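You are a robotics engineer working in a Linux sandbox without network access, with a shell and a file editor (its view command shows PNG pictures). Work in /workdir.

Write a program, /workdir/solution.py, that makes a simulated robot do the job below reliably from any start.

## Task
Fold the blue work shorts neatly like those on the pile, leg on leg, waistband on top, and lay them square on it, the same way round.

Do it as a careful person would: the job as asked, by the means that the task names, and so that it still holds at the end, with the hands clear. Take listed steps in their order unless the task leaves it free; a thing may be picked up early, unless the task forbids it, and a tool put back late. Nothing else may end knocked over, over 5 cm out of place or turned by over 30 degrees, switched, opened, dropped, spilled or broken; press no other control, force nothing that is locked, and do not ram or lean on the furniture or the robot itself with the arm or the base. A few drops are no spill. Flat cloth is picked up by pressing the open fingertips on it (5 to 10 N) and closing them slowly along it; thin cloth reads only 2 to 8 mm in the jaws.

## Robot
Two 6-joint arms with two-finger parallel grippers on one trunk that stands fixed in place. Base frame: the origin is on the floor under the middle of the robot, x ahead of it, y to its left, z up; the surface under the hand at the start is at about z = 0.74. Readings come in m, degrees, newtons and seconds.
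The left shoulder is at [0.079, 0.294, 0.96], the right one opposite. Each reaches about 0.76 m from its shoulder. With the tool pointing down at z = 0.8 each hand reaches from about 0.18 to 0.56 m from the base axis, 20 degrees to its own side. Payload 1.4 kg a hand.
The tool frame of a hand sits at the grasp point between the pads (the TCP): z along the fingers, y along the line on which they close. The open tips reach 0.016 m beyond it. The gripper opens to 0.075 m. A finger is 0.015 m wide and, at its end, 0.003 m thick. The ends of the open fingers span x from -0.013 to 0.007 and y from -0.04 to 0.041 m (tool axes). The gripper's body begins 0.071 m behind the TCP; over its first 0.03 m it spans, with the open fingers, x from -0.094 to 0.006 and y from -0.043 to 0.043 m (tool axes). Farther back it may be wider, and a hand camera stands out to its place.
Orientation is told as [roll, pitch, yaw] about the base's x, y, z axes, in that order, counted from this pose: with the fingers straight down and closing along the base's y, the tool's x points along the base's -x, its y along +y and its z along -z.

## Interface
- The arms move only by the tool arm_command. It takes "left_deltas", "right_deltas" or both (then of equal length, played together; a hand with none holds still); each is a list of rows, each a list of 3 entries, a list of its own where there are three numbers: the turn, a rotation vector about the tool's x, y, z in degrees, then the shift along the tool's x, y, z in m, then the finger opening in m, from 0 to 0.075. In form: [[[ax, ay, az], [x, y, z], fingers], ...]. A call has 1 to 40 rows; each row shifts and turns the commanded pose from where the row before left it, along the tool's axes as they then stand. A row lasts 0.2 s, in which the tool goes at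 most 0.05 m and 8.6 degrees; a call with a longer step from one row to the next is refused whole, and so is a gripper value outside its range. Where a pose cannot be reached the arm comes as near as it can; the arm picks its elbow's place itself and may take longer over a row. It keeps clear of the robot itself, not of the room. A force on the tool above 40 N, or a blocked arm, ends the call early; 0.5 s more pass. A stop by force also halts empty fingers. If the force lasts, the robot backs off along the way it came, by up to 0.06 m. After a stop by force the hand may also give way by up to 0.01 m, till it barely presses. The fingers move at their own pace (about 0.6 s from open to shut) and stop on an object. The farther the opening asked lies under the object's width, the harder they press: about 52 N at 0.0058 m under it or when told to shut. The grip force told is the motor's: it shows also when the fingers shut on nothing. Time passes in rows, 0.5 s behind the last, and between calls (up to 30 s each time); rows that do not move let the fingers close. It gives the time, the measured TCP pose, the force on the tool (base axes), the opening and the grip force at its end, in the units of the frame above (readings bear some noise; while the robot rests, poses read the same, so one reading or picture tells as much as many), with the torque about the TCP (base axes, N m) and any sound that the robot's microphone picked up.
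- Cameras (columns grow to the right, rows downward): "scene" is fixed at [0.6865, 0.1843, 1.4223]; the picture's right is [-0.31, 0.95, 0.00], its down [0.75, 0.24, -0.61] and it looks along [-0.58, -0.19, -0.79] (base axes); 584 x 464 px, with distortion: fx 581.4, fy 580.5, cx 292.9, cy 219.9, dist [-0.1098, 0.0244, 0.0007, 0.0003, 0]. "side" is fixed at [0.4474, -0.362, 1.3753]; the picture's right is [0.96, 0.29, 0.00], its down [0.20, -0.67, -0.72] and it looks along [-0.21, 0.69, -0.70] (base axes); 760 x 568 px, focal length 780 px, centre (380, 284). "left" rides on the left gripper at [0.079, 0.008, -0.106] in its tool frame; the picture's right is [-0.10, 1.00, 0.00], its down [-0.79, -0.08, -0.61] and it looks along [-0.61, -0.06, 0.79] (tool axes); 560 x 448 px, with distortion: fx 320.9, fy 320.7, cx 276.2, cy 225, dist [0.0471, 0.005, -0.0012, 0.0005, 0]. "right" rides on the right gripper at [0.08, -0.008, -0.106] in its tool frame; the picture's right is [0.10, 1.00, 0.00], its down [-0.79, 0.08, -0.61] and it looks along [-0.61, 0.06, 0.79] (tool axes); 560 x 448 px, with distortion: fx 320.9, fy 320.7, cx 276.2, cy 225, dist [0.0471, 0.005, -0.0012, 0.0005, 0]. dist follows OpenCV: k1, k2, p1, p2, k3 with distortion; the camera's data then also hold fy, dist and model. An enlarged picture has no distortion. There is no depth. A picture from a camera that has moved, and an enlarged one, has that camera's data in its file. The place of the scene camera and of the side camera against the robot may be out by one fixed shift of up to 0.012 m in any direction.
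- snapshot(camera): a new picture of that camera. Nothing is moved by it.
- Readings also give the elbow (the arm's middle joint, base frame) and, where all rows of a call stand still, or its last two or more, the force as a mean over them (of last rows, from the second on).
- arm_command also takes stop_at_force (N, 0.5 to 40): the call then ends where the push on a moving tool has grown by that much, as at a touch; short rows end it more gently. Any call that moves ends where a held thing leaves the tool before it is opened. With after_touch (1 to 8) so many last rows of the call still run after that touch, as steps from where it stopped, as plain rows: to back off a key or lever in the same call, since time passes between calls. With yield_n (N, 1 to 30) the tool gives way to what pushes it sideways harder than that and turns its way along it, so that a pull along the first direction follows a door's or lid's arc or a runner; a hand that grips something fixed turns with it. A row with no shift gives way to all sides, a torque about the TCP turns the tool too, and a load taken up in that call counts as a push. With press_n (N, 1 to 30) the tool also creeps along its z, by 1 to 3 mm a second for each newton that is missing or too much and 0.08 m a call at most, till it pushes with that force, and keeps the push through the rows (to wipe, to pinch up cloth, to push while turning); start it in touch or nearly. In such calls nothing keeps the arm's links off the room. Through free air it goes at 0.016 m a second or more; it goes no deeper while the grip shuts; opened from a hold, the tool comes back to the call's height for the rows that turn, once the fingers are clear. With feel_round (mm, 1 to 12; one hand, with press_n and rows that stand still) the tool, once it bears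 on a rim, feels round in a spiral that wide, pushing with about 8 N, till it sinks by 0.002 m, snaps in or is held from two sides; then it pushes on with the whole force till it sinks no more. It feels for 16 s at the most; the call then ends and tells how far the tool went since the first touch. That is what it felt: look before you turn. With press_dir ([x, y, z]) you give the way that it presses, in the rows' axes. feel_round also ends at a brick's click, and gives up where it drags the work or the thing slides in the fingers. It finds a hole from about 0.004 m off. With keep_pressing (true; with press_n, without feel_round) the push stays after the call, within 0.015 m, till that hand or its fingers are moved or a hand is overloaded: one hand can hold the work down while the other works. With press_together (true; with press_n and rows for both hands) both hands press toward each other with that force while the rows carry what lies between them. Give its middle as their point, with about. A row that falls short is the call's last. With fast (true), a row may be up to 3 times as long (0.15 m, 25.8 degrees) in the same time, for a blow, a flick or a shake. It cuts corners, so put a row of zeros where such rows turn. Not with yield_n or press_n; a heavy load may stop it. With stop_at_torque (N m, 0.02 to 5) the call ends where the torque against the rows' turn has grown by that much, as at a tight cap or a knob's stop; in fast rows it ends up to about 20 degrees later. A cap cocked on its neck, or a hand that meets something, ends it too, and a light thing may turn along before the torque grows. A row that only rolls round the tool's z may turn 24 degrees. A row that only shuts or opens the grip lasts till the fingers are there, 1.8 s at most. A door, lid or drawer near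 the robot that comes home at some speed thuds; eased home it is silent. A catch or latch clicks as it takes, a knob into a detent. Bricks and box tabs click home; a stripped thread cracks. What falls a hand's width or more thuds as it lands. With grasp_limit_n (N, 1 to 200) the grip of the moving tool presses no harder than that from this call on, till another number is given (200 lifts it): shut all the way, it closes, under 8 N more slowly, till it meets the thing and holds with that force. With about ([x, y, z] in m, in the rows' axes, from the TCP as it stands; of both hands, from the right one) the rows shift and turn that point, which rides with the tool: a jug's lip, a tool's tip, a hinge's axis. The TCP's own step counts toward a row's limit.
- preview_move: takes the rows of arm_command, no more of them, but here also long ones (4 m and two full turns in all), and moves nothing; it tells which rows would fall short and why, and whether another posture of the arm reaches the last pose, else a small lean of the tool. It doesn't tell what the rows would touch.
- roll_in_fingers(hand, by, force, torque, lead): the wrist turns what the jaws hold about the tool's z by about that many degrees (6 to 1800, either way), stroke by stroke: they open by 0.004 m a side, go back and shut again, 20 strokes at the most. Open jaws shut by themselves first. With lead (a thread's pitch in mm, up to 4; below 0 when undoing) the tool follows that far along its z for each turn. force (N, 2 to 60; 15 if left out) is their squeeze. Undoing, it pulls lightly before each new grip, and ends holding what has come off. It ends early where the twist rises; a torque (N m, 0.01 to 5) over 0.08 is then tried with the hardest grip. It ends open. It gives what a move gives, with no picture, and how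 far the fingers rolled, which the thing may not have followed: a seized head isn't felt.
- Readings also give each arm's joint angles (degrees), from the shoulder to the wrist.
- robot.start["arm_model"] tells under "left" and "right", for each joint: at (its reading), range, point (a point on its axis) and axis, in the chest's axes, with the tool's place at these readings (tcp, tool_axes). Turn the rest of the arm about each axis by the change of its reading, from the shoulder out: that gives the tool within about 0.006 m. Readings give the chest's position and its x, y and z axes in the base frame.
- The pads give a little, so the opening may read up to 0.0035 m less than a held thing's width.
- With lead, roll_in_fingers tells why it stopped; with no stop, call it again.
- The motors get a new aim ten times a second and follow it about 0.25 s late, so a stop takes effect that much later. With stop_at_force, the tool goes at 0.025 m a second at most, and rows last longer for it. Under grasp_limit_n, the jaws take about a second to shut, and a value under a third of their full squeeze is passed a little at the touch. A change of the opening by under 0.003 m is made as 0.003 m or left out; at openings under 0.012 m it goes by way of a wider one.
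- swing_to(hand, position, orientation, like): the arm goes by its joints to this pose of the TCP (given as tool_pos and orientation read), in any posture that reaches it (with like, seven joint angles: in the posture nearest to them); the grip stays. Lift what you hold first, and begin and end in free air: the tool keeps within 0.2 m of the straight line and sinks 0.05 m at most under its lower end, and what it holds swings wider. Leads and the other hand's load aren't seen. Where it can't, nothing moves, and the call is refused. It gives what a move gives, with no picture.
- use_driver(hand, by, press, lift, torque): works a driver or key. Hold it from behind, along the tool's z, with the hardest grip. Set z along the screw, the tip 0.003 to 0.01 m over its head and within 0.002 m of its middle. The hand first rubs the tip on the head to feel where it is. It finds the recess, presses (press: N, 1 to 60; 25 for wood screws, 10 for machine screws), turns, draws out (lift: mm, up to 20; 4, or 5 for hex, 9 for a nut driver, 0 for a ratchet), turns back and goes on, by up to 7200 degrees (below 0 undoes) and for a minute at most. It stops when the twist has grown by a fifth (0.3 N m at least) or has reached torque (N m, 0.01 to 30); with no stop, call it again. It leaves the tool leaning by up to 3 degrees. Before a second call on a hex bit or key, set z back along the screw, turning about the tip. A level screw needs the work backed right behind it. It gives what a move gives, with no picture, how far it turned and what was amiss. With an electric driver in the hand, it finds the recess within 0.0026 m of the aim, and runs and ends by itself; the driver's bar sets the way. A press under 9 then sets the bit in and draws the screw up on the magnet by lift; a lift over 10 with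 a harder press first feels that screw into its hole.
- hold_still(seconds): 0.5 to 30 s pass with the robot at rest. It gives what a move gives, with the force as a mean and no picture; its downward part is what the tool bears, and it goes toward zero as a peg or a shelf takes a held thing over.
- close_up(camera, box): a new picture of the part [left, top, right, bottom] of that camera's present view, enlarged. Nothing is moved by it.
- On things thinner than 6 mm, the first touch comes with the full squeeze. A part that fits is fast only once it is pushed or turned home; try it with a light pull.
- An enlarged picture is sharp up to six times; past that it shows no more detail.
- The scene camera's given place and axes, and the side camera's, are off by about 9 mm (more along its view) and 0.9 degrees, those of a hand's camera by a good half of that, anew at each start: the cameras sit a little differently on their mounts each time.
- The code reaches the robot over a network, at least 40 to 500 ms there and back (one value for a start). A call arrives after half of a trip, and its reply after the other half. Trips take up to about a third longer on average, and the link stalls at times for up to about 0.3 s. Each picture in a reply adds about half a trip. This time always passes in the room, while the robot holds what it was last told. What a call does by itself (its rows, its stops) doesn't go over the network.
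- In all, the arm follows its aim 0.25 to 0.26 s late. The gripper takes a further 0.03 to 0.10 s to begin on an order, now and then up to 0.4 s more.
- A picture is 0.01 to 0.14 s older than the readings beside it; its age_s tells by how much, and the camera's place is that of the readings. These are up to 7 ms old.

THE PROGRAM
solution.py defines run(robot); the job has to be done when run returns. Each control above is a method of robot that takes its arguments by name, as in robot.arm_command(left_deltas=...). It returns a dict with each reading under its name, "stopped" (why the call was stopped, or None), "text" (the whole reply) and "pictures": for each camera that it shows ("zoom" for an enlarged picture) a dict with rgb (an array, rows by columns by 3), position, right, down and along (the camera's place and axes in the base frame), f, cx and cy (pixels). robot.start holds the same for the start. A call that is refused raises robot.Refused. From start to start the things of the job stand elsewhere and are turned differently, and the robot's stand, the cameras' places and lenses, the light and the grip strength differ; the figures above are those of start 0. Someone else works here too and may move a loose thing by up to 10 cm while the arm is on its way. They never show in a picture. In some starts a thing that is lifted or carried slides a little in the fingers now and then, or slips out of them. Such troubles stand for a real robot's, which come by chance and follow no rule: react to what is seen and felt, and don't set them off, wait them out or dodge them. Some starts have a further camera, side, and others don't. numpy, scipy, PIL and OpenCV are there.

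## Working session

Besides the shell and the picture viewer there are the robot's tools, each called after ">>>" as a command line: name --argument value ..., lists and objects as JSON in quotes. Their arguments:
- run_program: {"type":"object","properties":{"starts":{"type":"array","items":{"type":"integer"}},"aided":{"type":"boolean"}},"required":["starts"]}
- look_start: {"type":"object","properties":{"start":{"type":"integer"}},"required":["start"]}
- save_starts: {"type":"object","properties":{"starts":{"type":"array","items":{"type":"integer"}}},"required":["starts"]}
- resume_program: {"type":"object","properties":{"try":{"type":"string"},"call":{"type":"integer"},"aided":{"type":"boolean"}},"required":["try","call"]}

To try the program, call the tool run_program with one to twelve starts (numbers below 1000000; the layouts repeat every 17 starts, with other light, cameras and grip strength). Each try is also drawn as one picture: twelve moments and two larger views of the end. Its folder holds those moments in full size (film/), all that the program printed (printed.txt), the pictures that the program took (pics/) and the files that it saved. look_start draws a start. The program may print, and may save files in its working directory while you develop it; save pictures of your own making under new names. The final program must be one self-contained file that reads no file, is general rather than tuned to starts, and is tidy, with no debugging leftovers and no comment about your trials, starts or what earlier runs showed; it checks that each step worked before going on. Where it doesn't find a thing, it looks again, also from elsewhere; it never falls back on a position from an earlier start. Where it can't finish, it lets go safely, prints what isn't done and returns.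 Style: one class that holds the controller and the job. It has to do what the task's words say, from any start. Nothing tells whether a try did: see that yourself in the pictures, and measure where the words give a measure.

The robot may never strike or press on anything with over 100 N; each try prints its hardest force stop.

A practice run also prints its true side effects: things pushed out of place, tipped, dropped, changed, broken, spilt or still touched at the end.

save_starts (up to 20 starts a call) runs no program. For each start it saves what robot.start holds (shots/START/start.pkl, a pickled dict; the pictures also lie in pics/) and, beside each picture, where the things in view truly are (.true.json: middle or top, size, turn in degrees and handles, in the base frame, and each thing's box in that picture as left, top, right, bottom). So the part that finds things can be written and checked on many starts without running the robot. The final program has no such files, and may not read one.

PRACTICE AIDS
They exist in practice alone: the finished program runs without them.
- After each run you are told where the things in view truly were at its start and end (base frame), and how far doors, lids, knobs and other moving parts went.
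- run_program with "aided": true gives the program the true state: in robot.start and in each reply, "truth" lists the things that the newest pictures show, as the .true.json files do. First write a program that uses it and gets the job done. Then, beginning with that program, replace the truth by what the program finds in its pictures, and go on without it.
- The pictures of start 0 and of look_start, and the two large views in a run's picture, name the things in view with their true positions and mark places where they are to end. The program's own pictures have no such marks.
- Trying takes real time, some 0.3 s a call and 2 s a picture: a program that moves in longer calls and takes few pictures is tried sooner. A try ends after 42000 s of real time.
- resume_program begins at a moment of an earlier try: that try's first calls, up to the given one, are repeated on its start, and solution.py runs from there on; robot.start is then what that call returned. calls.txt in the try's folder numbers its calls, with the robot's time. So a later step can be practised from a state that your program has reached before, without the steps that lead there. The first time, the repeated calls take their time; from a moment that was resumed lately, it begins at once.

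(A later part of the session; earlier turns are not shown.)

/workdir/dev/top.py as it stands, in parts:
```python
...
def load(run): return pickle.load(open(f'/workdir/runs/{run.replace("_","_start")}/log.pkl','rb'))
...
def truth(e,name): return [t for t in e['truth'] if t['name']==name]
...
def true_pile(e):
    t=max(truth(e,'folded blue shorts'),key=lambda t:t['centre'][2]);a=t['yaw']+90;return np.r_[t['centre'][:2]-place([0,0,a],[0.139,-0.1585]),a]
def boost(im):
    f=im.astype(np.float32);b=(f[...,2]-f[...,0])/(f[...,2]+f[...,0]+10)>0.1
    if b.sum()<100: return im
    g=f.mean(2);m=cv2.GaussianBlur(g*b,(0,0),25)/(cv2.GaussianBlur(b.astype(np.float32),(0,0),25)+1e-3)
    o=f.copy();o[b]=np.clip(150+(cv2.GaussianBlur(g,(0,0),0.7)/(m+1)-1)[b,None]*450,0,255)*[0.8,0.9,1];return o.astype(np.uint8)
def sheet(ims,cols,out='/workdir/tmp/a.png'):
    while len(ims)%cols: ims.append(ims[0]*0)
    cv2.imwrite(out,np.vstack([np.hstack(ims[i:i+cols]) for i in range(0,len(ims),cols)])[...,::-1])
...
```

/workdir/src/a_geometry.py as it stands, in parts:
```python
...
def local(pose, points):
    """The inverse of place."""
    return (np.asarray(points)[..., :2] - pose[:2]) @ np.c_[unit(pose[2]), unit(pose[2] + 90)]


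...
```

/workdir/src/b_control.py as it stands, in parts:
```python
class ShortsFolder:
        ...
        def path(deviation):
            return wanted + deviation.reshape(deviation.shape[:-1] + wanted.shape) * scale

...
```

```bash
cd /workdir; cat src/c_job.py; cat dev/build.py; cat dev/v2.py; cat dev/ed.py
```

```text
    def find(self, outline, pose, part=None, heights=(TABLE, TABLE)):
        """Where a thing lies now. If it isn't near pose, look for it from other places."""
        views = self.look()
        found = fit(views, outline, pose, heights, part)
        for states in SURVEY[::-1]:
            if found.seen > 0.3 and found.bare < 0.12:
                return found.pose
            free = [hand for hand in BOTH if not self.holds(hand)]
            self.travel(self.plan_hands(free, states, [1, 1, 1, 0.2, 0.2, 0.2]), free, height=0.9)
            views = views[-4:] + self.look()
            guess = search(views, outline, heights[1], pose[2] + np.arange(-30, 31, 5))
            found = max((fit(views, outline, start, heights, part) for start in (pose, guess)),
                        key=lambda result: result.seen - 2 * result.bare)
        raise RuntimeError("the shorts or the pile don't lie as they should")

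    def look_at(self, hands, spots, yaws):
        """Take the hands' cameras to where they look down on these spots."""
        wanted = self.now()
        for hand, spot, yaw in zip(hands, spots, yaws):
            wanted[hand] = [*(spot - 0.04 * unit(yaw)), 1.0, yaw, 0, -5]
        goal = self.plan_hands(hands, wanted, [0.6, 0.6, 1.5, 0.1, 0.2, 0.15])
        self.travel(goal, hands, OPEN, 0.87)

    def survey(self):
        """Find the shorts and the pile, and measure the errors of arms and cameras by them."""
        for _ in range(3):
            self.bias[:], self.mount[:], views = 0, 0, []
            for states in SURVEY:
                self.travel(states, opening=OPEN, height=0.9)
                views += self.look(*HANDS)
            views += self.look(*FIXED)
            for hand in BOTH:
                own = [view for view in views if view.camera == HANDS[hand]]
                self.mount[hand] = self.mount_shift(own)
                for view in own:
                    view.centre = view.centre + view.tool @ self.mount[hand]
            guess = search(views, SPREAD, TABLE, np.arange(-30, 31, 5))
            found = fit(views, SPREAD, guess, doubt=(0.08, 10), learn=True)
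            if found.seen > 0.7 and found.bare < 0.1:
                self.bias = found.errors
                views = [nudged(view, view.errors @ self.bias) for view in views]
                self.pile = self.find_pile(views, found.pose)
                return found.pose
        raise RuntimeError("no spread shorts were found")

    def find_pile(self, views, shorts):
        beside = place(shorts, SPREAD)[:, 1].min()
        guess = search(views, FOLDED, PILE_TOP, np.arange(-20, 21, 5), beside)
        return fit(views, FOLDED, guess, PILE_EDGES).pose

    # Taking hold.

    def aim(self, hand, pose, spot, yaw, opening, finger, lean=25):
        """The states for a pinch whose finger that stays put is as near to spot as it can be."""
        states = self.now()
        states[hand, 3] = pose[2] + yaw
        for _ in range(2):
            middle = place(pose, spot) - finger * opening / 2 * unit(states[hand, 3] + 90)
            states[hand] = [*middle, TABLE, pose[2] + yaw, 0, lean]
            states = self.plan_hands([hand], states, [8, 8, 300, 0.3, 100, 0.15], 0.035)
        return states

    def finger_spot(self, hand, states, pose, opening, finger):
        return local(pose, states[hand, :2] + finger * opening / 2 * unit(states[hand, 3] + 90))

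    def take(self, hand, pose, part, spot, yaw, opening):
        """Pinch up the spread shorts with the right finger at spot; gives the spot it holds."""
        for attempt in range(4):
            states = self.aim(hand, pose, spot, yaw, opening, -1)
            states[hand, 2] += 0.05
            self.travel(states, [hand], opening, 0.83)
            found = fit(self.look(), SPREAD, pose, part=part, doubt=(0.01, 2))
            if found.bare < 0.15:
                self.touch(hand, self.aim(hand, found.pose, spot, yaw, opening, -1), 7 + attempt)
                held = self.finger_spot(hand, self.now(), found.pose, opening, -1)
                if self.gather(hand, 7 + attempt, -1):
                    return held
                self.play([self.now()], [hand], opening=opening)
                opening = min(opening + 0.01, OPEN)
            self.rise([hand], 0.12)
            pose = self.find(SPREAD, pose, part)
        raise RuntimeError("the " + HANDS[hand] + " hand gets no hold of the shorts")

    def draw_near(self, pose, nearest):
        """Slide shorts that lie far off toward the robot, with a hand on each leg."""
        for _ in range(3):
            if pose[0] < nearest + 0.02:
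                return pose
            spots = place(pose, [[0.07, 0.17], [0.07, -0.17]])
            wanted = np.array([np.c_[spots, [[TABLE, yaw, 0, 10] for yaw in (-75, 75)]]] * 2)
            wanted[1, :, 0] -= pose[0] - nearest
            start, end = self.plan(wanted, [3, 1, 300, 0.2, 100, 0.2], [30, 30, 1, 3, 1, 3],
                                   headroom=0.035)
            self.travel(raised(start, 0.04), opening=OPEN)
            for hand in BOTH:
                self.touch(hand, start, 4)
            self.play([raised(self.now() + end - start, -0.005)], speed=0.015, settle=1)
            self.travel(SURVEY[-1], height=0.88)
            pose = self.find(SPREAD, np.r_[nearest, pose[1:]])
        raise RuntimeError("the shorts can't be drawn into reach")

    def take_hem(self, pose):
        """The right hand takes the left leg's outer corner, after sliding it into reach."""
        def corner(points):
            return (points[:, 0] < 0.12) & (points[:, 1] > 0.22)

        opening = self.HEM_OPENING
        spot = np.array([opening + 0.005, 0.297])
        for _ in range(3):
            states = self.aim(RIGHT, pose, spot, 72, opening, -1)
            short = spot[1] - self.finger_spot(RIGHT, states, pose, opening, -1)[1]
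            if short < 0.015:
                break
            self.travel(raised(states, 0.03 * np.c_[[0, 1]]), [RIGHT], 0.04, 0.83)
            self.touch(RIGHT, states, 4)
            slide = (short + 0.03) * unit(pose[2] - self.SLIDE)
            goal = self.now()
            goal[RIGHT, :2] += slide
            goal = self.plan_hands([RIGHT], goal, [8, 8, 300, 0.3, 100, 0.3], 0.03)
            self.press(RIGHT, 4, np.linspace(self.now(), goal, int(short / 0.012) + 4))
            self.play([goal], [RIGHT], settle=1)
            self.rise([RIGHT], 0.12)
            pose = self.find(SPREAD, pose + np.r_[0.8 * slide, 0], corner)
        return self.take(RIGHT, pose, corner, spot, 72, opening)

    def take_waist(self, pose, hem):
        """The right hand makes room, and the left one takes the waist's edge."""
        def waist(points):
            return (points[:, 0] > 0.3) & (points[:, 1] > -0.05)

        along, opening = self.WAIST_SPOT, self.WAIST_OPENING
        spot = np.array([along, half_width(along) + 0.011 - opening])
        wanted = self.now()
        wanted[LEFT] = [*place(pose, spot), TABLE, pose[2] - 15, 0, 30]
        wanted[RIGHT, :3] = *place(pose, [hem[0] + 0.005, 0.21]), TABLE + 0.05
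        goal = self.plan([wanted], [[8, 8, 300, 0.3, 100, 0.3], [3, 0.8, 3, 0.1, 0.2, 0.1]],
                         headroom=0.035)[0]
        self.rise([RIGHT], 0.02)
        self.play([goal], [RIGHT], 0.025)
        self.keep_hold([RIGHT])
        return self.take(LEFT, pose, waist, spot, self.WAIST_YAW, opening)

    def keep_hold(self, hands):
        if not all(self.holds(hand) for hand in hands):
            raise RuntimeError("the cloth has slipped out of the fingers")

    # The first fold.

    def arc(self, base, held, start):
        """The path on which the hands take the held edge over to the other side of base."""
        share = np.linspace(0, 1, len(ARC))
        wanted = np.zeros((len(ARC), 2, 6))
        for hand, (along, across) in enumerate(held):
            wanted[:, hand, :2] = place(base, np.c_[along + 0 * share, across * ARC[:, 0]])
            slack = self.SLACK[hand] * np.array([0, 0, 0.5, 0.6, 0.8, 1, 0.8, 0.2])
            wanted[:, hand, 2] = TABLE + across * (ARC[:, 1] - slack)
            wanted[:, hand, 3] = start[hand, 3] + (base[2] - start[hand, 3]) * share
            wanted[:, hand, 4] = 30 * share
            wanted[:, hand, 5] = start[hand, 5] * (1 - share * (hand == RIGHT))
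        weights = np.tile([2, 1.5, 2, 0.12, 0.1, 0.08], (len(ARC), 2, 1))
        weights[-2:] = [8, 8, 8, 0.2, 0.2, 0.08]
        return self.plan(wanted, weights, [1, 1, 1, 0.3, 0.3, 0.3])

    def find_base(self, base, doubt):
        """Where the right half lies while the hands hold up the left one."""
        seam = np.c_[place(base, [[0.48, 0], [0, 0.035]]), [TABLE, TABLE]]
        sheet = np.linspace(*np.linspace(seam, self.now()[:, :3], 7)[1:].swapaxes(0, 1), 12)
        views = [without(view, sheet.reshape(-1, 3)) for view in self.look()]
        return fit(views, SPREAD, base, part=lambda points: points[:, 1] < -0.01, doubt=doubt).pose

    def fold_leg_on_leg(self, pose):
        """Fold the left half over on the right one; gives the pose of the halved shorts."""
        nearest = max(0.195, pose[0] - 0.065)
        pose = self.draw_near(pose, nearest)
        hem = self.take_hem(pose)
        held, start = np.array([self.take_waist(pose, hem), hem]), self.now()

        def stretch(base):
            return np.linalg.norm(place(base, held[LEFT] * [1, -1]) - SHOULDERS[LEFT, :2])

        goal = np.array([nearest, max(pose[1], 0.04 + 0.35 * pose[1]), 0])
        while stretch(goal) > 0.67 and goal[2] < 30:
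            goal[2] += 1
        for _ in range(3):
            here, there = self.now(), self.arc(goal, held, start)[0]
            between = here + (there - here) * [0.15, 0.15, 0.55, 0.4, 0.4, 0.4]
            weights = np.array([300, 1, 300])[:, None, None] * [1, 1, 1, 0.2, 0.2, 0.2]
            self.play(self.plan([here, between, there], weights, 0.1)[1:], speed=0.03, settle=1)
            self.keep_hold(BOTH)
            base = self.find_base(goal - [0, 0.01, 0.2 * goal[2]], (0.03, 6))
            if stretch(base) < 0.7:
                break
            goal[2] += 6
        self.play(self.arc(base, held, start)[1:5], speed=0.03, settle=1)
        self.keep_hold(BOTH)
        base = self.find_base(base, (0.015, 3))
        self.play(self.arc(base, held, start)[5:], speed=0.025, settle=1)
        self.play([self.now()], opening=0.05, settle=1)
        self.rise(BOTH, 0.07)
        return self.find_halved(base)

    def find_halved(self, pose):
        spots = place(pose, [[0.33, 0], [0.15, -0.25]])
        self.look_at(BOTH, spots, [pose[2] - 70, pose[2]])
        return self.find(HALVED, pose, heights=HALVED_EDGES)

    def smooth_edge(self, pose):
        """The left hand holds the cloth down while the right one strokes the top layer outward."""
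        held = None
        for hold, start, end, opening in STROKES:
            hands = [RIGHT] if hold == held else BOTH
            if held and hold != held:
                self.rise([LEFT], 0.04)
            spots = place(pose, [hold, start])
            wanted = np.c_[spots, [[TABLE, pose[2] - 80, 0, 30], [TABLE, pose[2] - 90, 0, -10]]]
            weights = [[8, 8, 300, 0.2, 100, 0.2], [8, 2, 300, 0.3, 100, 0.15]]
            states = self.plan_hands(hands, wanted, weights, 0.035)
            self.travel(raised(states, 0.03), hands, opening, 0.8 if held else 0.84)
            for hand in hands:
                self.touch(hand, states, (5, 2)[hand])
            held, stroke = hold, np.array([self.now()] * 5)
            way = place(pose, end) - stroke[0, RIGHT, :2]
            room = local(self.pile, stroke[0, RIGHT])[1] - 0.04
            way *= min(1, room / -(way @ unit(self.pile[2] + 90)))
            stroke[:, RIGHT, :2] += np.outer([0, 0.05, 0.35, 0.7, 1], way)
            stroke[:, RIGHT, 2] += self.STROKE_GAP
            stroke = self.plan(stroke, [[300] * 6, [8, 2, 300, 0.3, 100, 0.15]], 0.3)
            self.play(stroke, [RIGHT], 0.02)
            self.rise([RIGHT], 0.06)
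        self.rise([LEFT], 0.06)
        return self.find_halved(pose)

    # The second fold.

    def take_across(self, pose):
        """Pinch up both layers at both ends of the second fold; gives the spots held."""
        for attempt in range(3):
            spots = place(pose, [[CROSS, -0.028], [CROSS, 0.032 - half_width(CROSS)]])
            wanted = np.c_[spots, [[TABLE + 0.003, pose[2] - 90, 0, lean] for lean in (35, 0)]]
            states = self.plan([wanted], [20, 20, 300, 1, 100, 0.2], headroom=0.035)[0]
            self.travel(raised(states, 0.04), opening=OPEN)
            if fit(self.look(), HALVED, pose, HALVED_EDGES, doubt=(0.005, 1)).bare < 0.15:
                for hand in BOTH:
                    self.touch(hand, states, 7 + attempt)
                held = local(pose, self.now())
                if all(self.gather(hand, 7 + attempt) for hand in (RIGHT, LEFT)):
                    return held
                self.play([self.now()], opening=OPEN, settle=1)
                self.rise(BOTH)
            pose = self.find_halved(pose)
        raise RuntimeError("the hands get no hold of the halved shorts")

    def lay_states(self, pose, held):
        """The states along LAY for a pair that is to lie at pose.

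        It is laid on a slant, its left edge first, which keeps the left hand within its reach.
        """
        slant = self.SLANT * LAY[:, 2]
        wanted = np.zeros((len(LAY), 2, 6))
        for hand in BOTH:
            hanging = np.array([LAY[:, 0], np.full(len(LAY), held[LEFT, 1] - held[hand, 1])])
            hanging = (hanging * unit(slant)).sum(0)
            spots = np.c_[LAY[:, 1], np.full(len(LAY), held[hand, 1])] + (hanging * unit(slant)).T
            wanted[:, hand, :2] = place(pose, spots)
            wanted[:, hand, 2] = PILE_TOP + hanging
            wanted[:, hand, 3] = pose[2] - 90 + slant
            wanted[:, hand, 4] = np.linspace(0, self.LAY_LEAN, len(LAY))
            wanted[:, hand, 5] = (35, 0)[hand] + slant
        return wanted

    def landing(self, held):
        """The pose nearest to the pile's at which both hands can lay the pair down."""
        pose = self.pile
        for _ in range(14):
            wanted = self.lay_states(pose, held)[[0, 2, -1]]
            states = self.plan(wanted, [10, 10, 10, 0.15, 0.15, 0.15])
            if np.abs(states - wanted)[..., :3].max() < 0.006 and states[:, LEFT, 5].max() < self.MAX_LEAN:
                break
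            pose = towed(pose, [0.025, held[RIGHT, 1]], -0.015 * unit(self.pile[2] + self.TOW))
        return pose

    def carry_path(self, pose, held):
        """Up from the table, over the pile, and down toward the robot, with the fold kept taut."""
        span = np.linalg.norm(held[LEFT] - held[RIGHT])

        def taut(states):
            line = states[..., RIGHT, :3] - states[..., LEFT, :3]
            slack = np.linalg.norm(line, axis=-1, keepdims=True) - span
            twist = states[..., 3] - heading(line)[..., None]
            return np.concatenate([3000 * slack, [0.2, 0.5] * twist], -1)

        start, lay = self.now(), self.lay_states(pose, held)
        up = start + (lay[0] - start) * np.array([0, 0, 0.03, 0.12, 0.3, 0.55, 0.8])[:, None, None]
        up[..., 2] += np.array([0, 0.05, 0.13, 0.19, 0.22, 0.15, 0.07])[:, None]
        wanted = np.r_[up[1:], lay]
        weights = np.tile([0.4, 0.4, 3, 0, 0.12, 0.15], (len(wanted), 2, 1))
        weights[0, :, :3], weights[-len(lay):, :, :3] = 3, 10
        path = self.plan(wanted, weights, [1.5, 1.5, 3, 0.5, 0.5, 0.5], taut)
        return path[:len(up)], path[len(up):]

    def look_at_pile(self):
        self.look_at([RIGHT], [place(self.pile, [0.11, -0.11])], [self.pile[2] - 80])

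    def fold_onto_pile(self, pose):
        self.look_at_pile()
        self.pile = self.find(FOLDED, self.pile, heights=PILE_EDGES)
        held = self.take_across(pose)
        pose = self.landing(held)
        carry, lay = self.carry_path(pose, held)
        self.play(carry, speed=0.035, settle=3)
        self.make_good(carry[-1])
        self.keep_hold(BOTH)
        self.play(lay[:3], speed=0.025)
        self.play(lay[3:], speed=0.025, settle=1)
        self.make_good(lay[-1])
        self.let_go([LEFT])
        if pose is not self.pile:
            goal = self.plan_hands([RIGHT], self.lay_states(self.pile, held)[-1],
                                   [10, 10, 10, 0.2, 0.2, 0.2])
            self.play([goal], [RIGHT], 0.015, settle=1)
            self.make_good(goal, [RIGHT])
        self.let_go([RIGHT])

    def let_go(self, hands):
        self.play([self.now()], hands, opening=0.06, settle=1)
        self.rise(hands, 0.07)

    def run(self):
        try:
            pose = self.fold_leg_on_leg(self.survey())
            self.fold_onto_pile(self.smooth_edge(pose))
            self.travel(self.plan_hands([LEFT], SURVEY[-1], 1), [LEFT], OPEN, 0.88)
            self.look_at_pile()
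            self.look()
        except (RuntimeError, self.robot.Refused) as trouble:
            print("Not done:", trouble)

    HEM_OPENING, SLIDE, SLACK = 0.06, 78, (0.02, 0.08)
    WAIST_SPOT, WAIST_OPENING, WAIST_YAW = 0.43, 0.045, -20
    STROKE_GAP = 0.004
    LAY_LEAN, TOW, SLANT, MAX_LEAN = 20, -125, 28, 80


def run(robot):
    ShortsFolder(robot).run()
import pickle,numpy as np,glob
def fp(st): return tuple(float(x) for x in np.round(st['pictures']['scene']['position'],4))+(round(float(st['pictures']['scene']['rgb'].mean()),1),)
def source(): return ''.join(open(f).read() for f in sorted(glob.glob('/workdir/src/*.py')))
def build(V={},watch=(),extra=''):
    VARS={fp(pickle.load(open(f'/workdir/shots/{n}/start.pkl','rb'))):v for n,v in V.items()}
    open('/workdir/solution.py','w').write(source()+open('/workdir/dev/spy.py').read()+extra+f'VARS={VARS}\nWATCH={list(watch)}\n')
def final(): open('/workdir/solution.py','w').write(source())
import sys;sys.path.insert(0,'dev');from build import *
V={6:dict(SLANT=25,SLACK=(0.02,0.08)),9:dict(SLANT=18,SLACK=(0.02,0.13)),13:dict(SLANT=28,SLACK=(0.05,0.08),TOW=-118),
0:dict(SLANT=35,SLACK=(0.02,0.13),WAIST_SPOT=0.415),5:dict(SLANT=12,SLACK=(0.05,0.05)),8:dict(SLANT=35,SLACK=(0.02,0.08),WAIST_SPOT=0.415),
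11:dict(SLANT=35,SLACK=(0.05,0.13),STROKE_GAP=0.006),3:dict(SLANT=25,SLACK=(0.02,0.05),STROKE_GAP=0.002),15:dict(SLANT=28,SLACK=(0.08,0.17),WAIST_SPOT=0.445,WAIST_YAW=-10),
14:dict(SLANT=28,SLACK=(0.02,0.08),LAY_LEAN=35),4:dict(SLANT=33,SLACK=(0.05,0.13)),1:dict(SLANT=20,SLACK=(0.0,0.08),TOW=-130,WAIST_SPOT=0.415)}
build(V,[('let_go',('scene','side','left','right')),('rise',('right','scene')),('keep_hold',('scene','side'))])
G,C,J='/workdir/src/a_geometry.py','/workdir/src/b_control.py','/workdir/src/c_job.py'
def sub(f,a,b):
    s=open(f).read();assert s.count(a)==1,(f,a,s.count(a));open(f,'w').write(s.replace(a,b))
def between(f,a,b,new):
    s=open(f).read();i=s.index(a);j=s.index(b,i);open(f,'w').write(s[:i]+new+s[j:])
```

```bash
cd /workdir; cat dev/spy.py; cat dev/fake3.py; cat dev/dry.sh; cat dev/laydat.py; cat dev/top.py; ls runs | tail -30
```

```text
# ---- development wrapper
import pickle, sys, time
np.set_printoptions(suppress=True, precision=3, linewidth=200)
SKIP = {'arm_command', 'snapshot', 'fit', 'plan', 'plan_hands', '<lambda>', 'send', 'play', 'travel', 'press', 'look', 'call', '<listcomp>', '<genexpr>', 'inner', 'look_at', 'after'}
def where(n=2):
    f = sys._getframe(1); out = []
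    while f and len(out) < n:
        if f.f_code.co_name not in SKIP: out.append(f.f_code.co_name)
        f = f.f_back
    return '<'.join(out)
class Spy:
    def __init__(s, robot):
        s.r = robot; s.start = robot.start; s.Refused = robot.Refused; s.n = 0; s.log = []; s.f = open('log.txt', 'w'); s.t0 = time.time(); s.truth = {}
        s.note(robot.start)
    def note(s, o):
        for i, t in enumerate(o.get('truth') or []): s.truth[t['name'] + ('_top' if 'folded' in t['name'] and t['centre'][2] > 0.757 else '')] = t
    def say(s, *a): print(*a, file=s.f, flush=True)
    def arm_command(s, **kw):
        o = s.r.arm_command(**kw); s.n += 1; s.c.last = o; S = s.c.now()
        s.say('#%d %s t=%.0f w=%.0f' % (s.n, where(), o['time_s'], time.time() - s.t0), *['| %s %s %s F%s w%.4f' % (h[0], S[k, :3], S[k, 3:].round(0), np.round(o[h + '_wrist_force']), o[h + '_grip_width']) for k, h in enumerate(HANDS) if h + '_deltas' in kw], o['stopped'] or '')
        for l in o['text'].split('\n'):
            if 'of reach' in l or 'sound' in l: s.say('    !', l[:250])
        return o
    def snapshot(s, camera):
        o = s.r.snapshot(camera=camera); s.n += 1; s.note(o)
        s.log.append(dict(n=s.n, cam=camera, tag=where(), pic=o['pictures'][camera], read={k: v for k, v in s.c.last.items() if k != 'pictures'}, truth=list(s.truth.values()), bias=s.c.bias.copy(), mount=s.c.mount.copy(), pile=s.c.pile))
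        return o
    def shorts(s):
        t = s.truth.get('blue work shorts')
        if not t: return ''
        K = np.array(t['own_corners']); a = heading(K[2, :2] - K[1, :2]) - heading(np.array([0.48, 0.118])); b = np.r_[K[1, :2] - place([0, 0, a], [0, -0.317]), a]
        return 'true base %s corners %s neck %s top %.3f' % (b, ' '.join(str(local(b, k)) for k in K[[0, 3]]), local(b, t['neck']), t['top_z'])
    def pile(s):
        t = s.truth.get('folded blue shorts_top')
        if t: a = t['yaw'] + 90; return np.r_[t['centre'][:2] - place([0, 0, a], [0.139, -0.1585]), a]
    def packet(s):
        t, p = s.truth.get('blue work shorts'), s.pile()
        if t and p is not None: return 'hems %s waist %s neck %s box %s top %.3f' % tuple([' '.join(str(np.round(1000 * local(p, k)).astype(int)) for k in K) for K in (t['own_corners'][:2], t['own_corners'][2:], [t['neck']], t['corners'])] + [t['top_z']])
_fit = fit
def run(robot):
    global fit
    spy = Spy(robot); c = spy.c = ShortsFolder(spy)
    if type(robot).__name__ == 'Fake': robot.attach(c)
    st = robot.start; key = tuple(np.round(st['pictures']['scene']['position'], 4)) + (st['pictures']['scene']['rgb'].mean(),)
    V = VARS[min(VARS, key=lambda k: np.abs(np.array(k) - key).sum())] if VARS else {}
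    spy.say('variant', V); vars(c).update(V)
    def fit(views, outline, pose, *a, **kw):
        r = _fit(views, outline, pose, *a, **kw)
        spy.say('    fit@%d %s' % (spy.n, where()), r.pose, 'from', np.array(pose), 'seen %.2f bare %.2f |' % (r.seen, r.bare), spy.pile() if outline is FOLDED else spy.shorts()); return r
    def watch(name, cams=()):
        f = getattr(c, name)
        def inner(*a, **kw):
            if cams and name == 'let_go': c.look(*cams)
            r = f(*a, **kw)
            if name in ('take', 'take_across', 'landing'): spy.say('    ', name, str(r).replace(chr(10), ''), c.pile if name == 'landing' else '')
            if name == 'survey': spy.say('    joints', np.degrees(c.bias[:24].reshape(2, 12)[:, :6] * JOINT_SIGMA).round(1).tolist(), 'mount', (1000 * c.mount).round(1).tolist())
            if cams and name != 'let_go': c.look(*cams)
            return r
        setattr(c, name, inner)
    for name in ('take', 'take_across', 'landing', 'survey'): watch(name)
    for name, cams in WATCH: watch(name, cams)
    _plan = c.plan
    def plan(wanted, weights, *a, **kw):
        S = _plan(wanted, weights, *a, **kw); M = c.clearances(S, kw.get('headroom', 0.015))
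        if M.min() < 0.011: spy.say('    tight', where(3), [int(i) for i in np.unravel_index(M.argmin(), M.shape)], '%.3f' % M.min())
        return S
    c.plan = plan
    try: c.run()
    except Exception:
        import traceback; spy.say(traceback.format_exc()); print('EXC', traceback.format_exc()[-200:])
    finally:
        spy.log[0]['first'] = dict(robot.start, pictures=list(robot.start['pictures'])); pickle.dump(spy.log, open('log.pkl', 'wb')); spy.say('END', spy.packet()); print(V, 't=%.0f' % c.last['time_s'], spy.packet()); fit = _fit
"""dry run with drawn pictures, scripted cloth and false joint offsets"""
import sys,pickle,json,glob,os,time
sys.path.insert(0,'/workdir/dev');from mk import PILE
src=open('/workdir/solution.py').read();ns={};exec(compile(src,'solution','exec'),ns);globals().update({k:v for k,v in ns.items() if k[0]!='_'})
class Fake:
    class Refused(Exception): pass
    def __init__(s,n):
        s.start=pickle.load(open(f'/workdir/shots/{n}/start.pkl','rb'));s.o=dict(s.start,text='',stopped=None);m=n%17;rng=np.random.default_rng(n)
        s.pose=np.array([.245 if m in(9,10,13) else .295 if m==6 else .195,.04 if m==8 else -.01 if m in(2,3,11,15,16) else -.06 if m in(12,14) else -.11 if m in(1,4,13) else .09,0])
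        a=rng.uniform(-6,6);s.pile=np.r_[np.array(PILE[m])-place([0,0,a],[.139,-.158]),a];s.shape=SPREAD.copy()
        s.t=ShortsFolder(s);s.t.bias=rng.normal(size=36)*0.8;s.packet=None;s.err=[]
    def attach(s,c):
        s.c=c
        def hook(name,f):
            g=getattr(c,name)
            def inner(*a,**k): f(*a);return g(*a,**k)
            setattr(c,name,inner)
        def base(b,d):
            if d[0]>0.02: s.pose=np.array(b)+[.005,-.008,-1]
            s.shape=HALVED
        hook('find_base',base)
        def find(o,p,part=None,*a):
            if part is not None and part.__name__=='corner': s.shape=SPREAD.copy();s.shape[4:6]+=p[:2]-s.pose[:2]
            if part is None and o is SPREAD: s.pose=np.array(p)
        hook('find',find)
        def lay(*a): s.shape=None
        hook('let_go',lay);c.mount_shift=lambda v:np.zeros(3)
    def arm_command(s,left_deltas=None,right_deltas=None,**kw):
        o=dict(s.o);n=0
        for h,rows in(('left',left_deltas),('right',right_deltas)):
            if rows is None: continue
            p=np.array(o[h+'_tool_pos']);R=Rot.from_euler('xyz',o[h+'_orientation'],degrees=True).as_matrix()@DOWN;n=len(rows);assert 1<=n<=40
            for a,d,g in rows:
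                assert np.linalg.norm(d)<=0.05 and np.linalg.norm(a)<=8.6 and 0<=g<=0.075,(h,a,d,g)
                p=p+R@d;R=R@Rot.from_rotvec(a,degrees=True).as_matrix()
            o[h+'_tool_pos']=p.tolist();o[h+'_orientation']=Rot.from_matrix(R@DOWN).as_euler('xyz',degrees=True).tolist();o[h+'_grip_width']=max(g,0.004)
            if 'press_n' in kw:
                k=HANDS.index(h);s.t.last=s.c.last=o;s.err.append((s.t.now()-s.c.now())[k]);o[h+'_tool_pos'][2]+=0.744-s.t.now()[k,2]
        o['time_s']+=0.2*n+0.5;s.o=s.t.last=o;return o
    def snapshot(s,camera):
        p=dict(s.start['pictures'][camera])
        if camera in HANDS:
            R0,R=(Rot.from_euler('xyz',o[camera+'_orientation'],degrees=True).as_matrix() for o in(s.start,s.o));T=R@R0.T
            for k in('right','down','along'): p[k]=T@p[k]
            p['position']=np.array(s.o[camera+'_tool_pos'])+T@(np.array(p['position'])-s.start[camera+'_tool_pos'])
        im=np.zeros_like(p['rgb'])+np.uint8([200,150,100]);p['rgb']=im[:8,:8];v=s.t.view(camera,p);H,W=im.shape[:2]
        rays=rays_at(v,np.indices((W,H)).T.reshape(-1,2).astype(float));down=(rays@v.axes)[:,2]<-0.05
        def hit(poly,pose,z):
            M=cv2.fillPoly(np.zeros((1001,1001),np.uint8),[np.round((poly+.5)*1000)[:,::-1].astype(np.int32)],1)>0
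            return (look_up(M,(local(pose,on_level(v,rays,z)[0])[:,::-1]+.5)*1000)&down).reshape(H,W)
        if s.shape is not None: im[hit(s.shape,s.pose,TABLE)]=(70,90,135)
        for z in(.744,.755,.767): im[hit(FOLDED,s.pile,z)]=(70,90,135)
        im[(on_level(v,rays,.85)[0][:,0]<0.15).reshape(H,W)&(v.centre[2]>.85)|~down.reshape(H,W)]=70
        if camera in HANDS: im[200:,:200]=im[200:,360:]=im[330:]=200
        p['rgb']=im;return dict(pictures={camera:p})
os.makedirs('/workdir/tmp/f%s'%sys.argv[1],exist_ok=True);os.chdir('/workdir/tmp/f%s'%sys.argv[1])
for n in sys.argv[1:]:
    t=time.time();f=Fake(int(n));ns['run'](f)
    print(n,'cpu %.0f'%(time.time()-t),'tip err',np.abs(np.array(f.err or [[0]*6])).max(0)*[1e3,1e3,1e3,1,1,1],'pile err',f.c.pile-f.pile if f.c.pile is not None else None)
    print(''.join(l[:190].rstrip()+'\n' for l in open('log.txt') if (len(sys.argv)==2 or 'tight' in l or 'landing' in l)),end='')
cd /workdir; (OMP_NUM_THREADS=1 python3 dev/fake3.py 0 2 4 6 8 10 12 14 16 > tmp/o1 2>&1 & OMP_NUM_THREADS=1 python3 dev/fake3.py 1 3 5 7 9 11 13 15 > tmp/o2 2>&1; wait; cat tmp/o1 tmp/o2 | grep -v "None$" | sed 's/tip err.*//' | cut -c1-150 | tr '\n' ' ' | sed 's/ \([0-9]* cpu\)/\n\1/g;s/  */ /g'; echo)
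import sys,re;sys.path.insert(0,'/workdir/dev')
from top import *
np.set_printoptions(suppress=True,precision=0,linewidth=200)
num=lambda t:np.array([float(x) for x in re.findall(r'-?[\d.]+(?:e-?\d+)?',t)])
for s in sys.argv[2].split(','):
    run=f'{sys.argv[1]}_{s}';L=load(run);p=true_pile(L[-1]);T=open(f'/workdir/runs/{sys.argv[1]}_start{s}/log.txt').read().split('\n')
    l=num([l for l in T if 'landing [' in l][0]);rel=lambda q,p=p:np.r_[1000*local(p,q),q[2]-p[2]].round(1)
    e=[e for e in L if 'take_across' in e['tag']][-1];b=true_base(e);h=num([l for l in T if 'fit@' in l and 'find<find_halved' in l][-1].split('halved')[1].split('from')[0])
    print(s,'pile err',rel(l[3:6]),'landing',rel(l[:3]),'halved fit',rel(h,b),'held',1000*num([l for l in T if 'take_across [' in l][0]))
    n0=[e for e in L if 'take_across' in e['tag']][-1]['n'];E=[e for e in L if e['cam']=='scene' and e['n']>n0]
    for e in [E[int(i)] for i in (sys.argv[3] if len(sys.argv)>3 else '013')]:
        S=ctl(run,e).now();t=truth(e,'blue work shorts')[0];f=lambda k:','.join(map(str,np.r_[1000*local(p,k),1000*(k[2]-0.772)].round().astype(int)))
        print('  L',f(S[0]),'%.0f'%S[0,5],'R',f(S[1]),'neck',f(t['neck']),'waist',*map(f,t['own_corners'][2:]),'hems',*map(f,t['own_corners'][:2]))
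"""calibrated top-down pictures from log.pkl"""
import sys,pickle
sys.path.insert(0,'/workdir/dev');import build
exec(build.source())
class R: pass
def load(run): return pickle.load(open(f'/workdir/runs/{run.replace("_","_start")}/log.pkl','rb'))
_A={}
def ctl(run,e):
    r=R();n=run.split('_')[1]
    r.start=pickle.load(open(f'/workdir/shots/{n}/start.pkl','rb')) if 'first' not in e else e['first']
    c=ShortsFolder(r);c.last=e['read'];c.bias=e['bias'];c.mount=e['mount'];c.pile=e['pile'];return c
def vw(run,e):
    v=ctl(run,e).view(e['cam'],e['pic']);v.rgb=e['pic']['rgb'];return v
def ortho(v,pose,box,res,z):
    us=np.arange(box[1],box[0],-res);vs=np.arange(box[3],box[2],-res)
    G=np.stack(np.meshgrid(us,vs,indexing='ij'),-1).reshape(-1,2)
    P=project(v,np.c_[place(pose,G),np.full(len(G),z)]).reshape(len(us),len(vs),2).astype(np.float32)
    return cv2.remap(v.rgb,P[...,0],P[...,1],cv2.INTER_LINEAR)
def draw(im,pts,box,res,col=(255,0,0)):
    p=np.c_[(box[3]-pts[:,1])/res,(box[1]-pts[:,0])/res]
    cv2.polylines(im,[np.round(p).astype(np.int32)],True,col,1,cv2.LINE_AA)
def truth(e,name): return [t for t in e['truth'] if t['name']==name]
def true_base(e):
    t=truth(e,'blue work shorts')[0];K=np.array(t['own_corners']); a = heading(K[2, :2] - K[1, :2]) - heading(np.array([0.48, 0.118])); return np.r_[K[1, :2] - place([0, 0, a], [0, -0.317]), a]
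def true_pile(e):
    t=max(truth(e,'folded blue shorts'),key=lambda t:t['centre'][2]);a=t['yaw']+90;return np.r_[t['centre'][:2]-place([0,0,a],[0.139,-0.1585]),a]
def boost(im):
    f=im.astype(np.float32);b=(f[...,2]-f[...,0])/(f[...,2]+f[...,0]+10)>0.1
    if b.sum()<100: return im
    g=f.mean(2);m=cv2.GaussianBlur(g*b,(0,0),25)/(cv2.GaussianBlur(b.astype(np.float32),(0,0),25)+1e-3)
    o=f.copy();o[b]=np.clip(150+(cv2.GaussianBlur(g,(0,0),0.7)/(m+1)-1)[b,None]*450,0,255)*[0.8,0.9,1];return o.astype(np.uint8)
def sheet(ims,cols,out='/workdir/tmp/a.png'):
    while len(ims)%cols: ims.append(ims[0]*0)
    cv2.imwrite(out,np.vstack([np.hstack(ims[i:i+cols]) for i in range(0,len(ims),cols)])[...,::-1])
def tile(run,e,kind,res=0.0015):
    v=vw(run,e)
    if kind=='h': pose,box,z,out=true_base(e),(-0.05,0.53,-0.37,0.06),0.746,HALVED
    else: pose,box,z,out=true_pile(e),(-0.07,0.35,-0.38,0.07),0.787,FOLDED
    im=np.ascontiguousarray(boost(ortho(v,pose,box,res,z)));draw(im,out,box,res)
    cv2.putText(im,f"{run} {e['cam']} #{e['n']}",(4,14),0,0.5,(255,0,255),1,cv2.LINE_AA);return im
if __name__=='__main__':
    kind,res,cols,batch,starts=sys.argv[1:6];ims=[]
    for s in starts.split(','):
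        run=batch+'_'+s;L=load(run)
        for a in sys.argv[6:]:
            tag,cam,k=a.split(':');E=[e for e in L if tag in e['tag'] and e['cam']==cam]
            try: ims.append(tile(run,E[int(k)],kind,float(res)))
            except IndexError: ims.append(tile(run,L[-1],kind,float(res))*0)
    sheet(ims,int(cols))
013_start11
013_start14
013_start15
013_start6
013_start7
013_start9
015_start0
015_start1
015_start11
015_start13
015_start14
015_start15
015_start2
015_start4
015_start5
015_start6
015_start7
015_start8
016_start0
016_start1
016_start11
016_start13
016_start14
016_start15
016_start3
016_start4
016_start5
016_start6
016_start8
016_start9
```

```bash
cd /workdir; cp -r src dev/src_016; OMP_NUM_THREADS=1 python3 dev/top.py p 0.0014 5 016 0,5,8,11,3,15,14,4,1 run:right:-1; OMP_NUM_THREADS=1 python3 dev/laydat.py 016 0,14,8,11,4 | cut -c1-220; tail -n 3 runs/016_start0/log.txt | cut -c1-250
```

```text
0 pile err [ 2.  6. -2.] landing [ 2.  6. -2.] halved fit [ -5. -29.   2.] held [ 202.  -31.  200. -254.]
  L 237,109,247 70 R 335,-45,379 neck 341,19,30 waist 390,-112,121 420,-109,151 hems 307,-111,241 414,-135,238
  L 25,-29,21 35 R 19,-251,21 neck 281,-6,27 waist 285,-176,0 275,-199,17 hems 116,-270,1 199,-273,6
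  L 23,-23,84 35 R 19,-251,21 neck 281,-6,26 waist 285,-177,1 274,-200,17 hems 116,-270,1 199,-273,6
14 pile err [ 0.  1. -1.] landing [15. 26. -0.] halved fit [  0. -18.   0.] held [ 202.  -33.  199. -255.]
  L 277,119,268 71 R 369,-55,374 neck 356,47,37 waist 399,-107,115 426,-98,136 hems 334,-136,235 429,-146,226
  L 40,-8,28 65 R 39,-230,20 neck 290,27,6 waist 298,-155,-2 287,-164,23 hems 180,-283,8 220,-249,4
  L 34,-2,84 65 R 17,-258,21 neck 269,-3,25 waist 275,-181,3 263,-191,23 hems 176,-292,5 199,-273,10
8 pile err [ 6.  1. -1.] landing [ 6.  1. -1.] halved fit [ 7. -6. -2.] held [ 203.  -33.  199. -254.]
  L 238,108,247 70 R 337,-39,373 neck 331,41,36 waist 368,-99,96 407,-101,146 hems 286,-70,239 313,-148,233
  L 30,-34,23 38 R 29,-255,21 neck 257,17,14 waist 290,-136,3 276,-179,15 hems 113,-280,2 193,-296,2
  L 19,-23,75 36 R 29,-255,21 neck 257,16,13 waist 290,-136,2 276,-180,15 hems 112,-281,2 193,-297,2
11 pile err [ 1.  8. -1.] landing [ 1.  8. -1.] halved fit [ -1. -15.   1.] held [ 204.  -34.  201. -257.]
  L 233,114,252 72 R 337,-36,381 neck 328,25,30 waist 379,-115,128 419,-94,151 hems 285,-91,251 433,-93,240
  L 28,-29,24 48 R 24,-249,19 neck 274,6,22 waist 282,-174,2 274,-186,24 hems 113,-282,1 195,-294,7
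  L 19,-19,78 47 R 24,-249,19 neck 274,6,22 waist 281,-174,2 274,-186,24 hems 113,-282,1 195,-294,7
4 pile err [-3.  4. -0.] landing [ 54. 112.   4.] halved fit [ 5.  1. -1.] held [ 203.  -34.  199. -254.]
  L 285,235,258 78 R 397,87,374 neck 365,166,38 waist 422,12,126 455,34,140 hems 407,-20,250 476,-5,240
  L 78,81,15 60 R 96,-141,18 neck 298,135,-14 waist 311,-51,-30 334,-48,-11 hems 215,-188,1 264,-180,7
  L 77,83,82 60 R 20,-252,21 neck 219,33,-4 waist 257,-139,2 260,-149,26 hems 177,-292,2 201,-283,6
#156 run<run t=178 w=5241 | l [0.434 0.37  1.002] [-78.   8.  24.] F[-4. -1. -3.] w0.0750 
#157 look_at_pile<run t=181 w=5246 | r [ 0.373 -0.327  0.999] [-76.   2.  -4.] F[-4. -0. -2.] w0.0750 
END hems [ 116 -270] [ 199 -273] waist [ 285 -177] [ 275 -199] neck [281  -5] box [14  5] [  11 -297] [ 275 -199] [282   1] top 0.807
```

View /workdir/tmp/a.png

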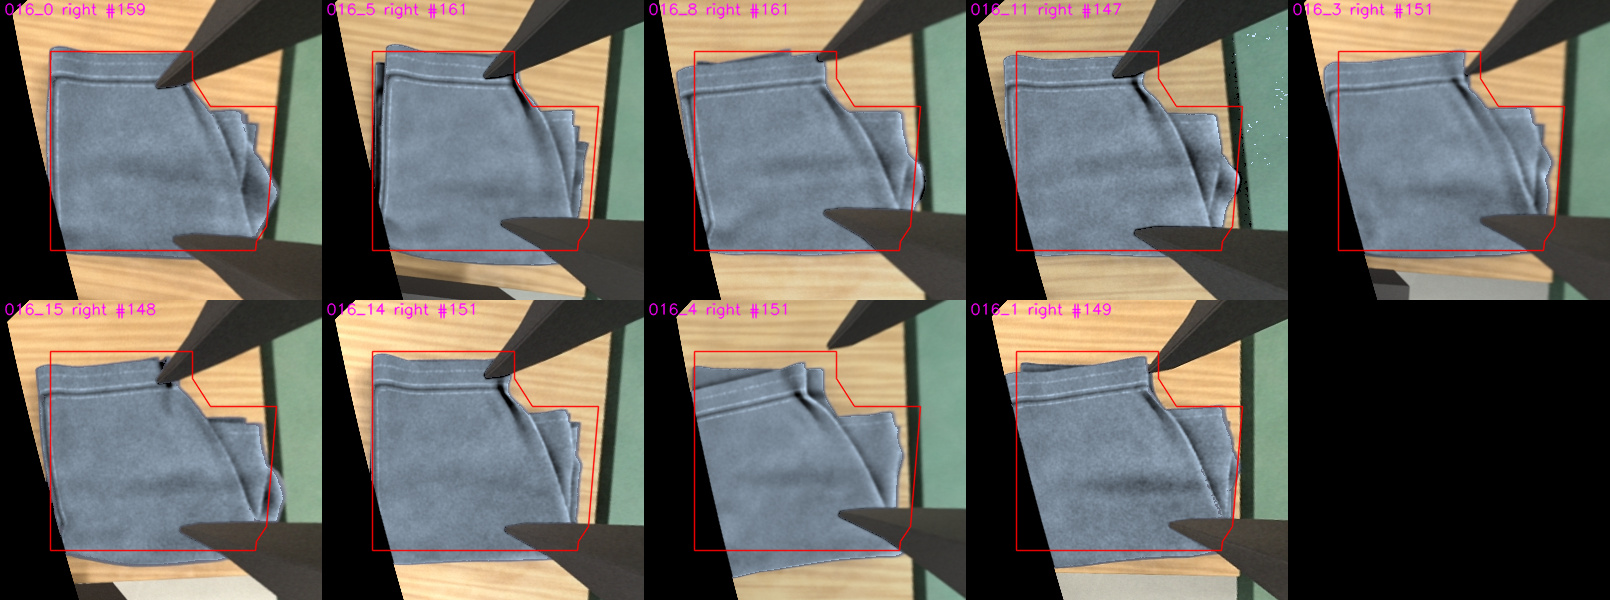

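```bash
cd /workdir; cat > tmp/t.py <<'E'
import sys;sys.path.insert(0,'/workdir/dev')
from top import *
for s in '0,5,14,11,8,3,15,4,1'.split(','):
    L=load('016_'+s);e=L[-1];t=truth(e,'blue work shorts')[0];p=true_pile(e)
    if s=='0':
        print(t);print(truth(e,'folded blue shorts'))
    print(s,np.round(t['size'],3),t.get('yaw'),round(p[2],1),np.round(1000*local(p,t['centre'])),t['top_z'])
E
OMP_NUM_THREADS=1 python3 tmp/t.py | cut -c1-1500
```

```text
{'name': 'blue work shorts', 'centre': [0.398, -0.387, 0.781], 'corners': [[0.278, -0.264, 0.779], [0.306, -0.565, 0.781], [0.558, -0.44, 0.789], [0.544, -0.24, 0.79]], 'top_z': 0.807, 'own_corners': [[0.408, -0.527, 0.773], [0.491, -0.522, 0.777], [0.566, -0.417, 0.773], [0.558, -0.44, 0.789]], 'lies_open': 0.32, 'neck': [0.544, -0.247, 0.797]}
[{'name': 'folded blue shorts', 'centre': [0.419, -0.414, 0.764], 'size': [0.317, 0.278, 0.016], 'yaw': -84.0, 'tilt': 0, 'foot_top_z': [0.756, 0.772]}, {'name': 'folded blue shorts', 'centre': [0.424, -0.407, 0.748], 'size': [0.317, 0.278, 0.016], 'yaw': -87.0, 'tilt': 0, 'foot_top_z': [0.74, 0.756]}]Traceback (most recent call last):
  File "/workdir/tmp/t.py", line 7, in <module>
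    print(s,np.round(t['size'],3),t.get('yaw'),round(p[2],1),np.round(1000*local(p,t['centre'])),t['top_z'])
                     ~^^^^^^^^
KeyError: 'size'
```

```bash
cd /workdir; cat > tmp/t.py <<'E'
import sys;sys.path.insert(0,'/workdir/dev')
from top import *
for s in '0,5,14,11,8,3,15,4,1'.split(','):
    L=load('016_'+s);e=L[-1];t=truth(e,'blue work shorts')[0];p=true_pile(e)
    print(s,p.round(3),t['lies_open'],np.round(1000*local(p,t['centre'])),t['top_z'],[np.round(1000*local(p,k)).astype(int).tolist() for k in t['corners']])
print(open('/workdir/dev/mk.py').read()[:900])
E
OMP_NUM_THREADS=1 python3 tmp/t.py | cut -c1-600; ls runs/016_start0 runs/016_start0/film; cat shots/0/pics/*scene.true.json | head -c 2500
```

```text
0 [ 0.264 -0.271  6.   ] 0.32 [ 121. -129.] 0.807 [[14, 5], [11, -297], [275, -199], [282, 1]]
5 [ 0.187 -0.26   6.   ] 0.32 [ 121. -138.] 0.808 [[17, -4], [-5, -287], [204, -287], [289, -16]]
14 [ 0.23  -0.405  5.   ] 0.32 [ 112. -129.] 0.8 [[-3, 4], [-1, -284], [200, -274], [269, 1]]
11 [ 0.266 -0.34  -4.   ] 0.32 [ 121. -131.] 0.801 [[-1, -294], [195, -294], [273, 11], [2, -8]]
8 [ 0.285 -0.291 -3.   ] 0.33 [ 117. -131.] 0.81 [[8, -3], [0, -299], [193, -297], [255, 30]]
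3 [ 0.179 -0.361  4.   ] 0.32 [ 119. -124.] 0.803 [[7, -6], [4, -284], [205, -278], [263, 24]]
15 [ 0.199 -0.348 -3.   ] 0.33 [ 114. -138.] 0.817 [[7, -19], [7, -317], [185, -306], [264, 18]]
4 [ 0.273 -0.454 -2.   ] 0.31 [ 102. -123.] 0.806 [[-29, -14], [1, -283], [201, -284], [219, 35]]
1 [ 0.186 -0.459  1.   ] 0.32 [ 111. -128.] 0.798 [[-16, -12], [3, -287], [202, -289], [244, 25]]
import pickle,numpy as np
def fp(start): return tuple(float(x) for x in np.round(start['pictures']['scene']['position'],4))+(round(float(start['pictures']['scene']['rgb'].mean()),0),)
def build(exp,V,libs='core plans cam vis1 ctl'):
    VARS={fp(pickle.load(open(f'/workdir/shots/{n}/start.pkl','rb'))):v for n,v in V.items()}
    open('/workdir/solution.py','w').write(''.join(open(f'/workdir/dev/{n}.py').read() for n in libs.split()+[exp])+f'VARS={VARS}\n')
PILE={0:(.419,-.413),1:(.328,-.615),2:(.365,-.507),3:(.38,-.51),4:(.406,-.617),5:(.342,-.403),6:(.426,-.422),7:(.407,-.406),8:(.416,-.457),9:(.404,-.414),10:(.413,-.411),11:(.394,-.508),12:(.38,-.56),13:(.4,-.61),14:(.383,-.551),15:(.33,-.514),16:(.345,-.505)}

runs/016_start0:
calls.txt
film
film.png
log.pkl
log.txt
pics
printed.txt
solution.py

runs/016_start0/film:
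00_0s.png
01_25s.png
02_39s.png
03_52s.png
04_65s.png
05_76s.png
06_93s.png
07_105s.png
08_123s.png
09_146s.png
10_170s.png
11_181s.png
{"time_s": 0.0, "things": [{"name": "blue work shorts", "centre": [0.433, 0.09, 0.743], "corners": [[0.195, 0.407, 0.746], [0.195, -0.227, 0.746], [0.675, -0.108, 0.747], [0.674, 0.285, 0.751]], "top_z": 0.758, "own_corners": [[0.195, 0.407, 0.746], [0.195, -0.227, 0.746], [0.675, -0.108, 0.747], [0.674, 0.285, 0.751]], "lies_open": 1.0, "neck": [0.675, 0.09, 0.742], "box": [35, 179, 544, 468]}, {"name": "yellow duster", "centre": [0.342, 0.558, 0.756], "corners": [[0.325, 0.656, 0.772], [0.343, 0.424, 0.741], [0.389, 0.457, 0.746], [0.416, 0.662, 0.752]], "top_z": 0.787, "own_corners": [[0.371, 0.53, 0.743], [0.343, 0.424, 0.741], [0.267, 0.576, 0.766], [0.403, 0.657, 0.741]], "lies_open": 0.28, "box": [545, 377, 607, 463]}, {"name": "folded blue shorts", "centre": [0.419, -0.413, 0.764], "size": [0.317, 0.278, 0.016], "yaw": -84.0, "tilt": 0, "foot_top_z": [0.756, 0.772], "box": [-23, 178, 72, 370]}, {"name": "folded blue shorts", "centre": [0.424, -0.407, 0.748], "size": [0.317, 0.278, 0.016], "yaw": -87.0, "tilt": 0, "foot_top_z": [0.74, 0.756], "box": [-23, 209, 79, 385]}]}
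```

```bash
cd /workdir; cat > tmp/t.py <<'E'
import sys;sys.path.insert(0,'/workdir/dev')
from top import *
ims=[]
for s in '5,14,11,3'.split(','):
    L=load('016_'+s);n0=[e for e in L if 'take_across' in e['tag']][-1]['n']
    E=[e for e in L if e['n']>n0];print(s,[(e['n'],e['cam'],e['tag']) for e in E][:8])
    for cam in('scene','side'):
        F=[e for e in E if e['cam']==cam]
        im=boost(F[0]['pic']['rgb']) if F else np.zeros((400,500,3),np.uint8)
        im=cv2.resize(im,(500,390));cv2.putText(im,s+cam,(4,14),0,0.5,(255,0,255),1,cv2.LINE_AA);ims.append(im)
sheet(ims[0::2]+ims[1::2],4)
E
OMP_NUM_THREADS=1 python3 tmp/t.py | cut -c1-300
```

```text
5 [(136, 'scene', 'fold_onto_pile<run'), (137, 'side', 'fold_onto_pile<run'), (142, 'scene', 'fold_onto_pile<run'), (143, 'side', 'fold_onto_pile<run'), (144, 'left', 'fold_onto_pile<run'), (145, 'right', 'fold_onto_pile<run'), (148, 'right', 'let_go<fold_onto_pile'), (149, 'scene', 'let_go<fold_ont
14 [(125, 'scene', 'fold_onto_pile<run'), (126, 'side', 'fold_onto_pile<run'), (130, 'scene', 'fold_onto_pile<run'), (131, 'side', 'fold_onto_pile<run'), (132, 'left', 'fold_onto_pile<run'), (133, 'right', 'fold_onto_pile<run'), (137, 'right', 'let_go<fold_onto_pile'), (138, 'scene', 'let_go<fold_on
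11 [(123, 'scene', 'fold_onto_pile<run'), (124, 'side', 'fold_onto_pile<run'), (128, 'scene', 'fold_onto_pile<run'), (129, 'side', 'fold_onto_pile<run'), (130, 'left', 'fold_onto_pile<run'), (131, 'right', 'fold_onto_pile<run'), (134, 'right', 'let_go<fold_onto_pile'), (135, 'scene', 'let_go<fold_on
3 [(126, 'scene', 'fold_onto_pile<run'), (127, 'side', 'fold_onto_pile<run'), (131, 'scene', 'fold_onto_pile<run'), (132, 'side', 'fold_onto_pile<run'), (133, 'left', 'fold_onto_pile<run'), (134, 'right', 'fold_onto_pile<run'), (137, 'right', 'let_go<fold_onto_pile'), (138, 'scene', 'let_go<fold_ont
```

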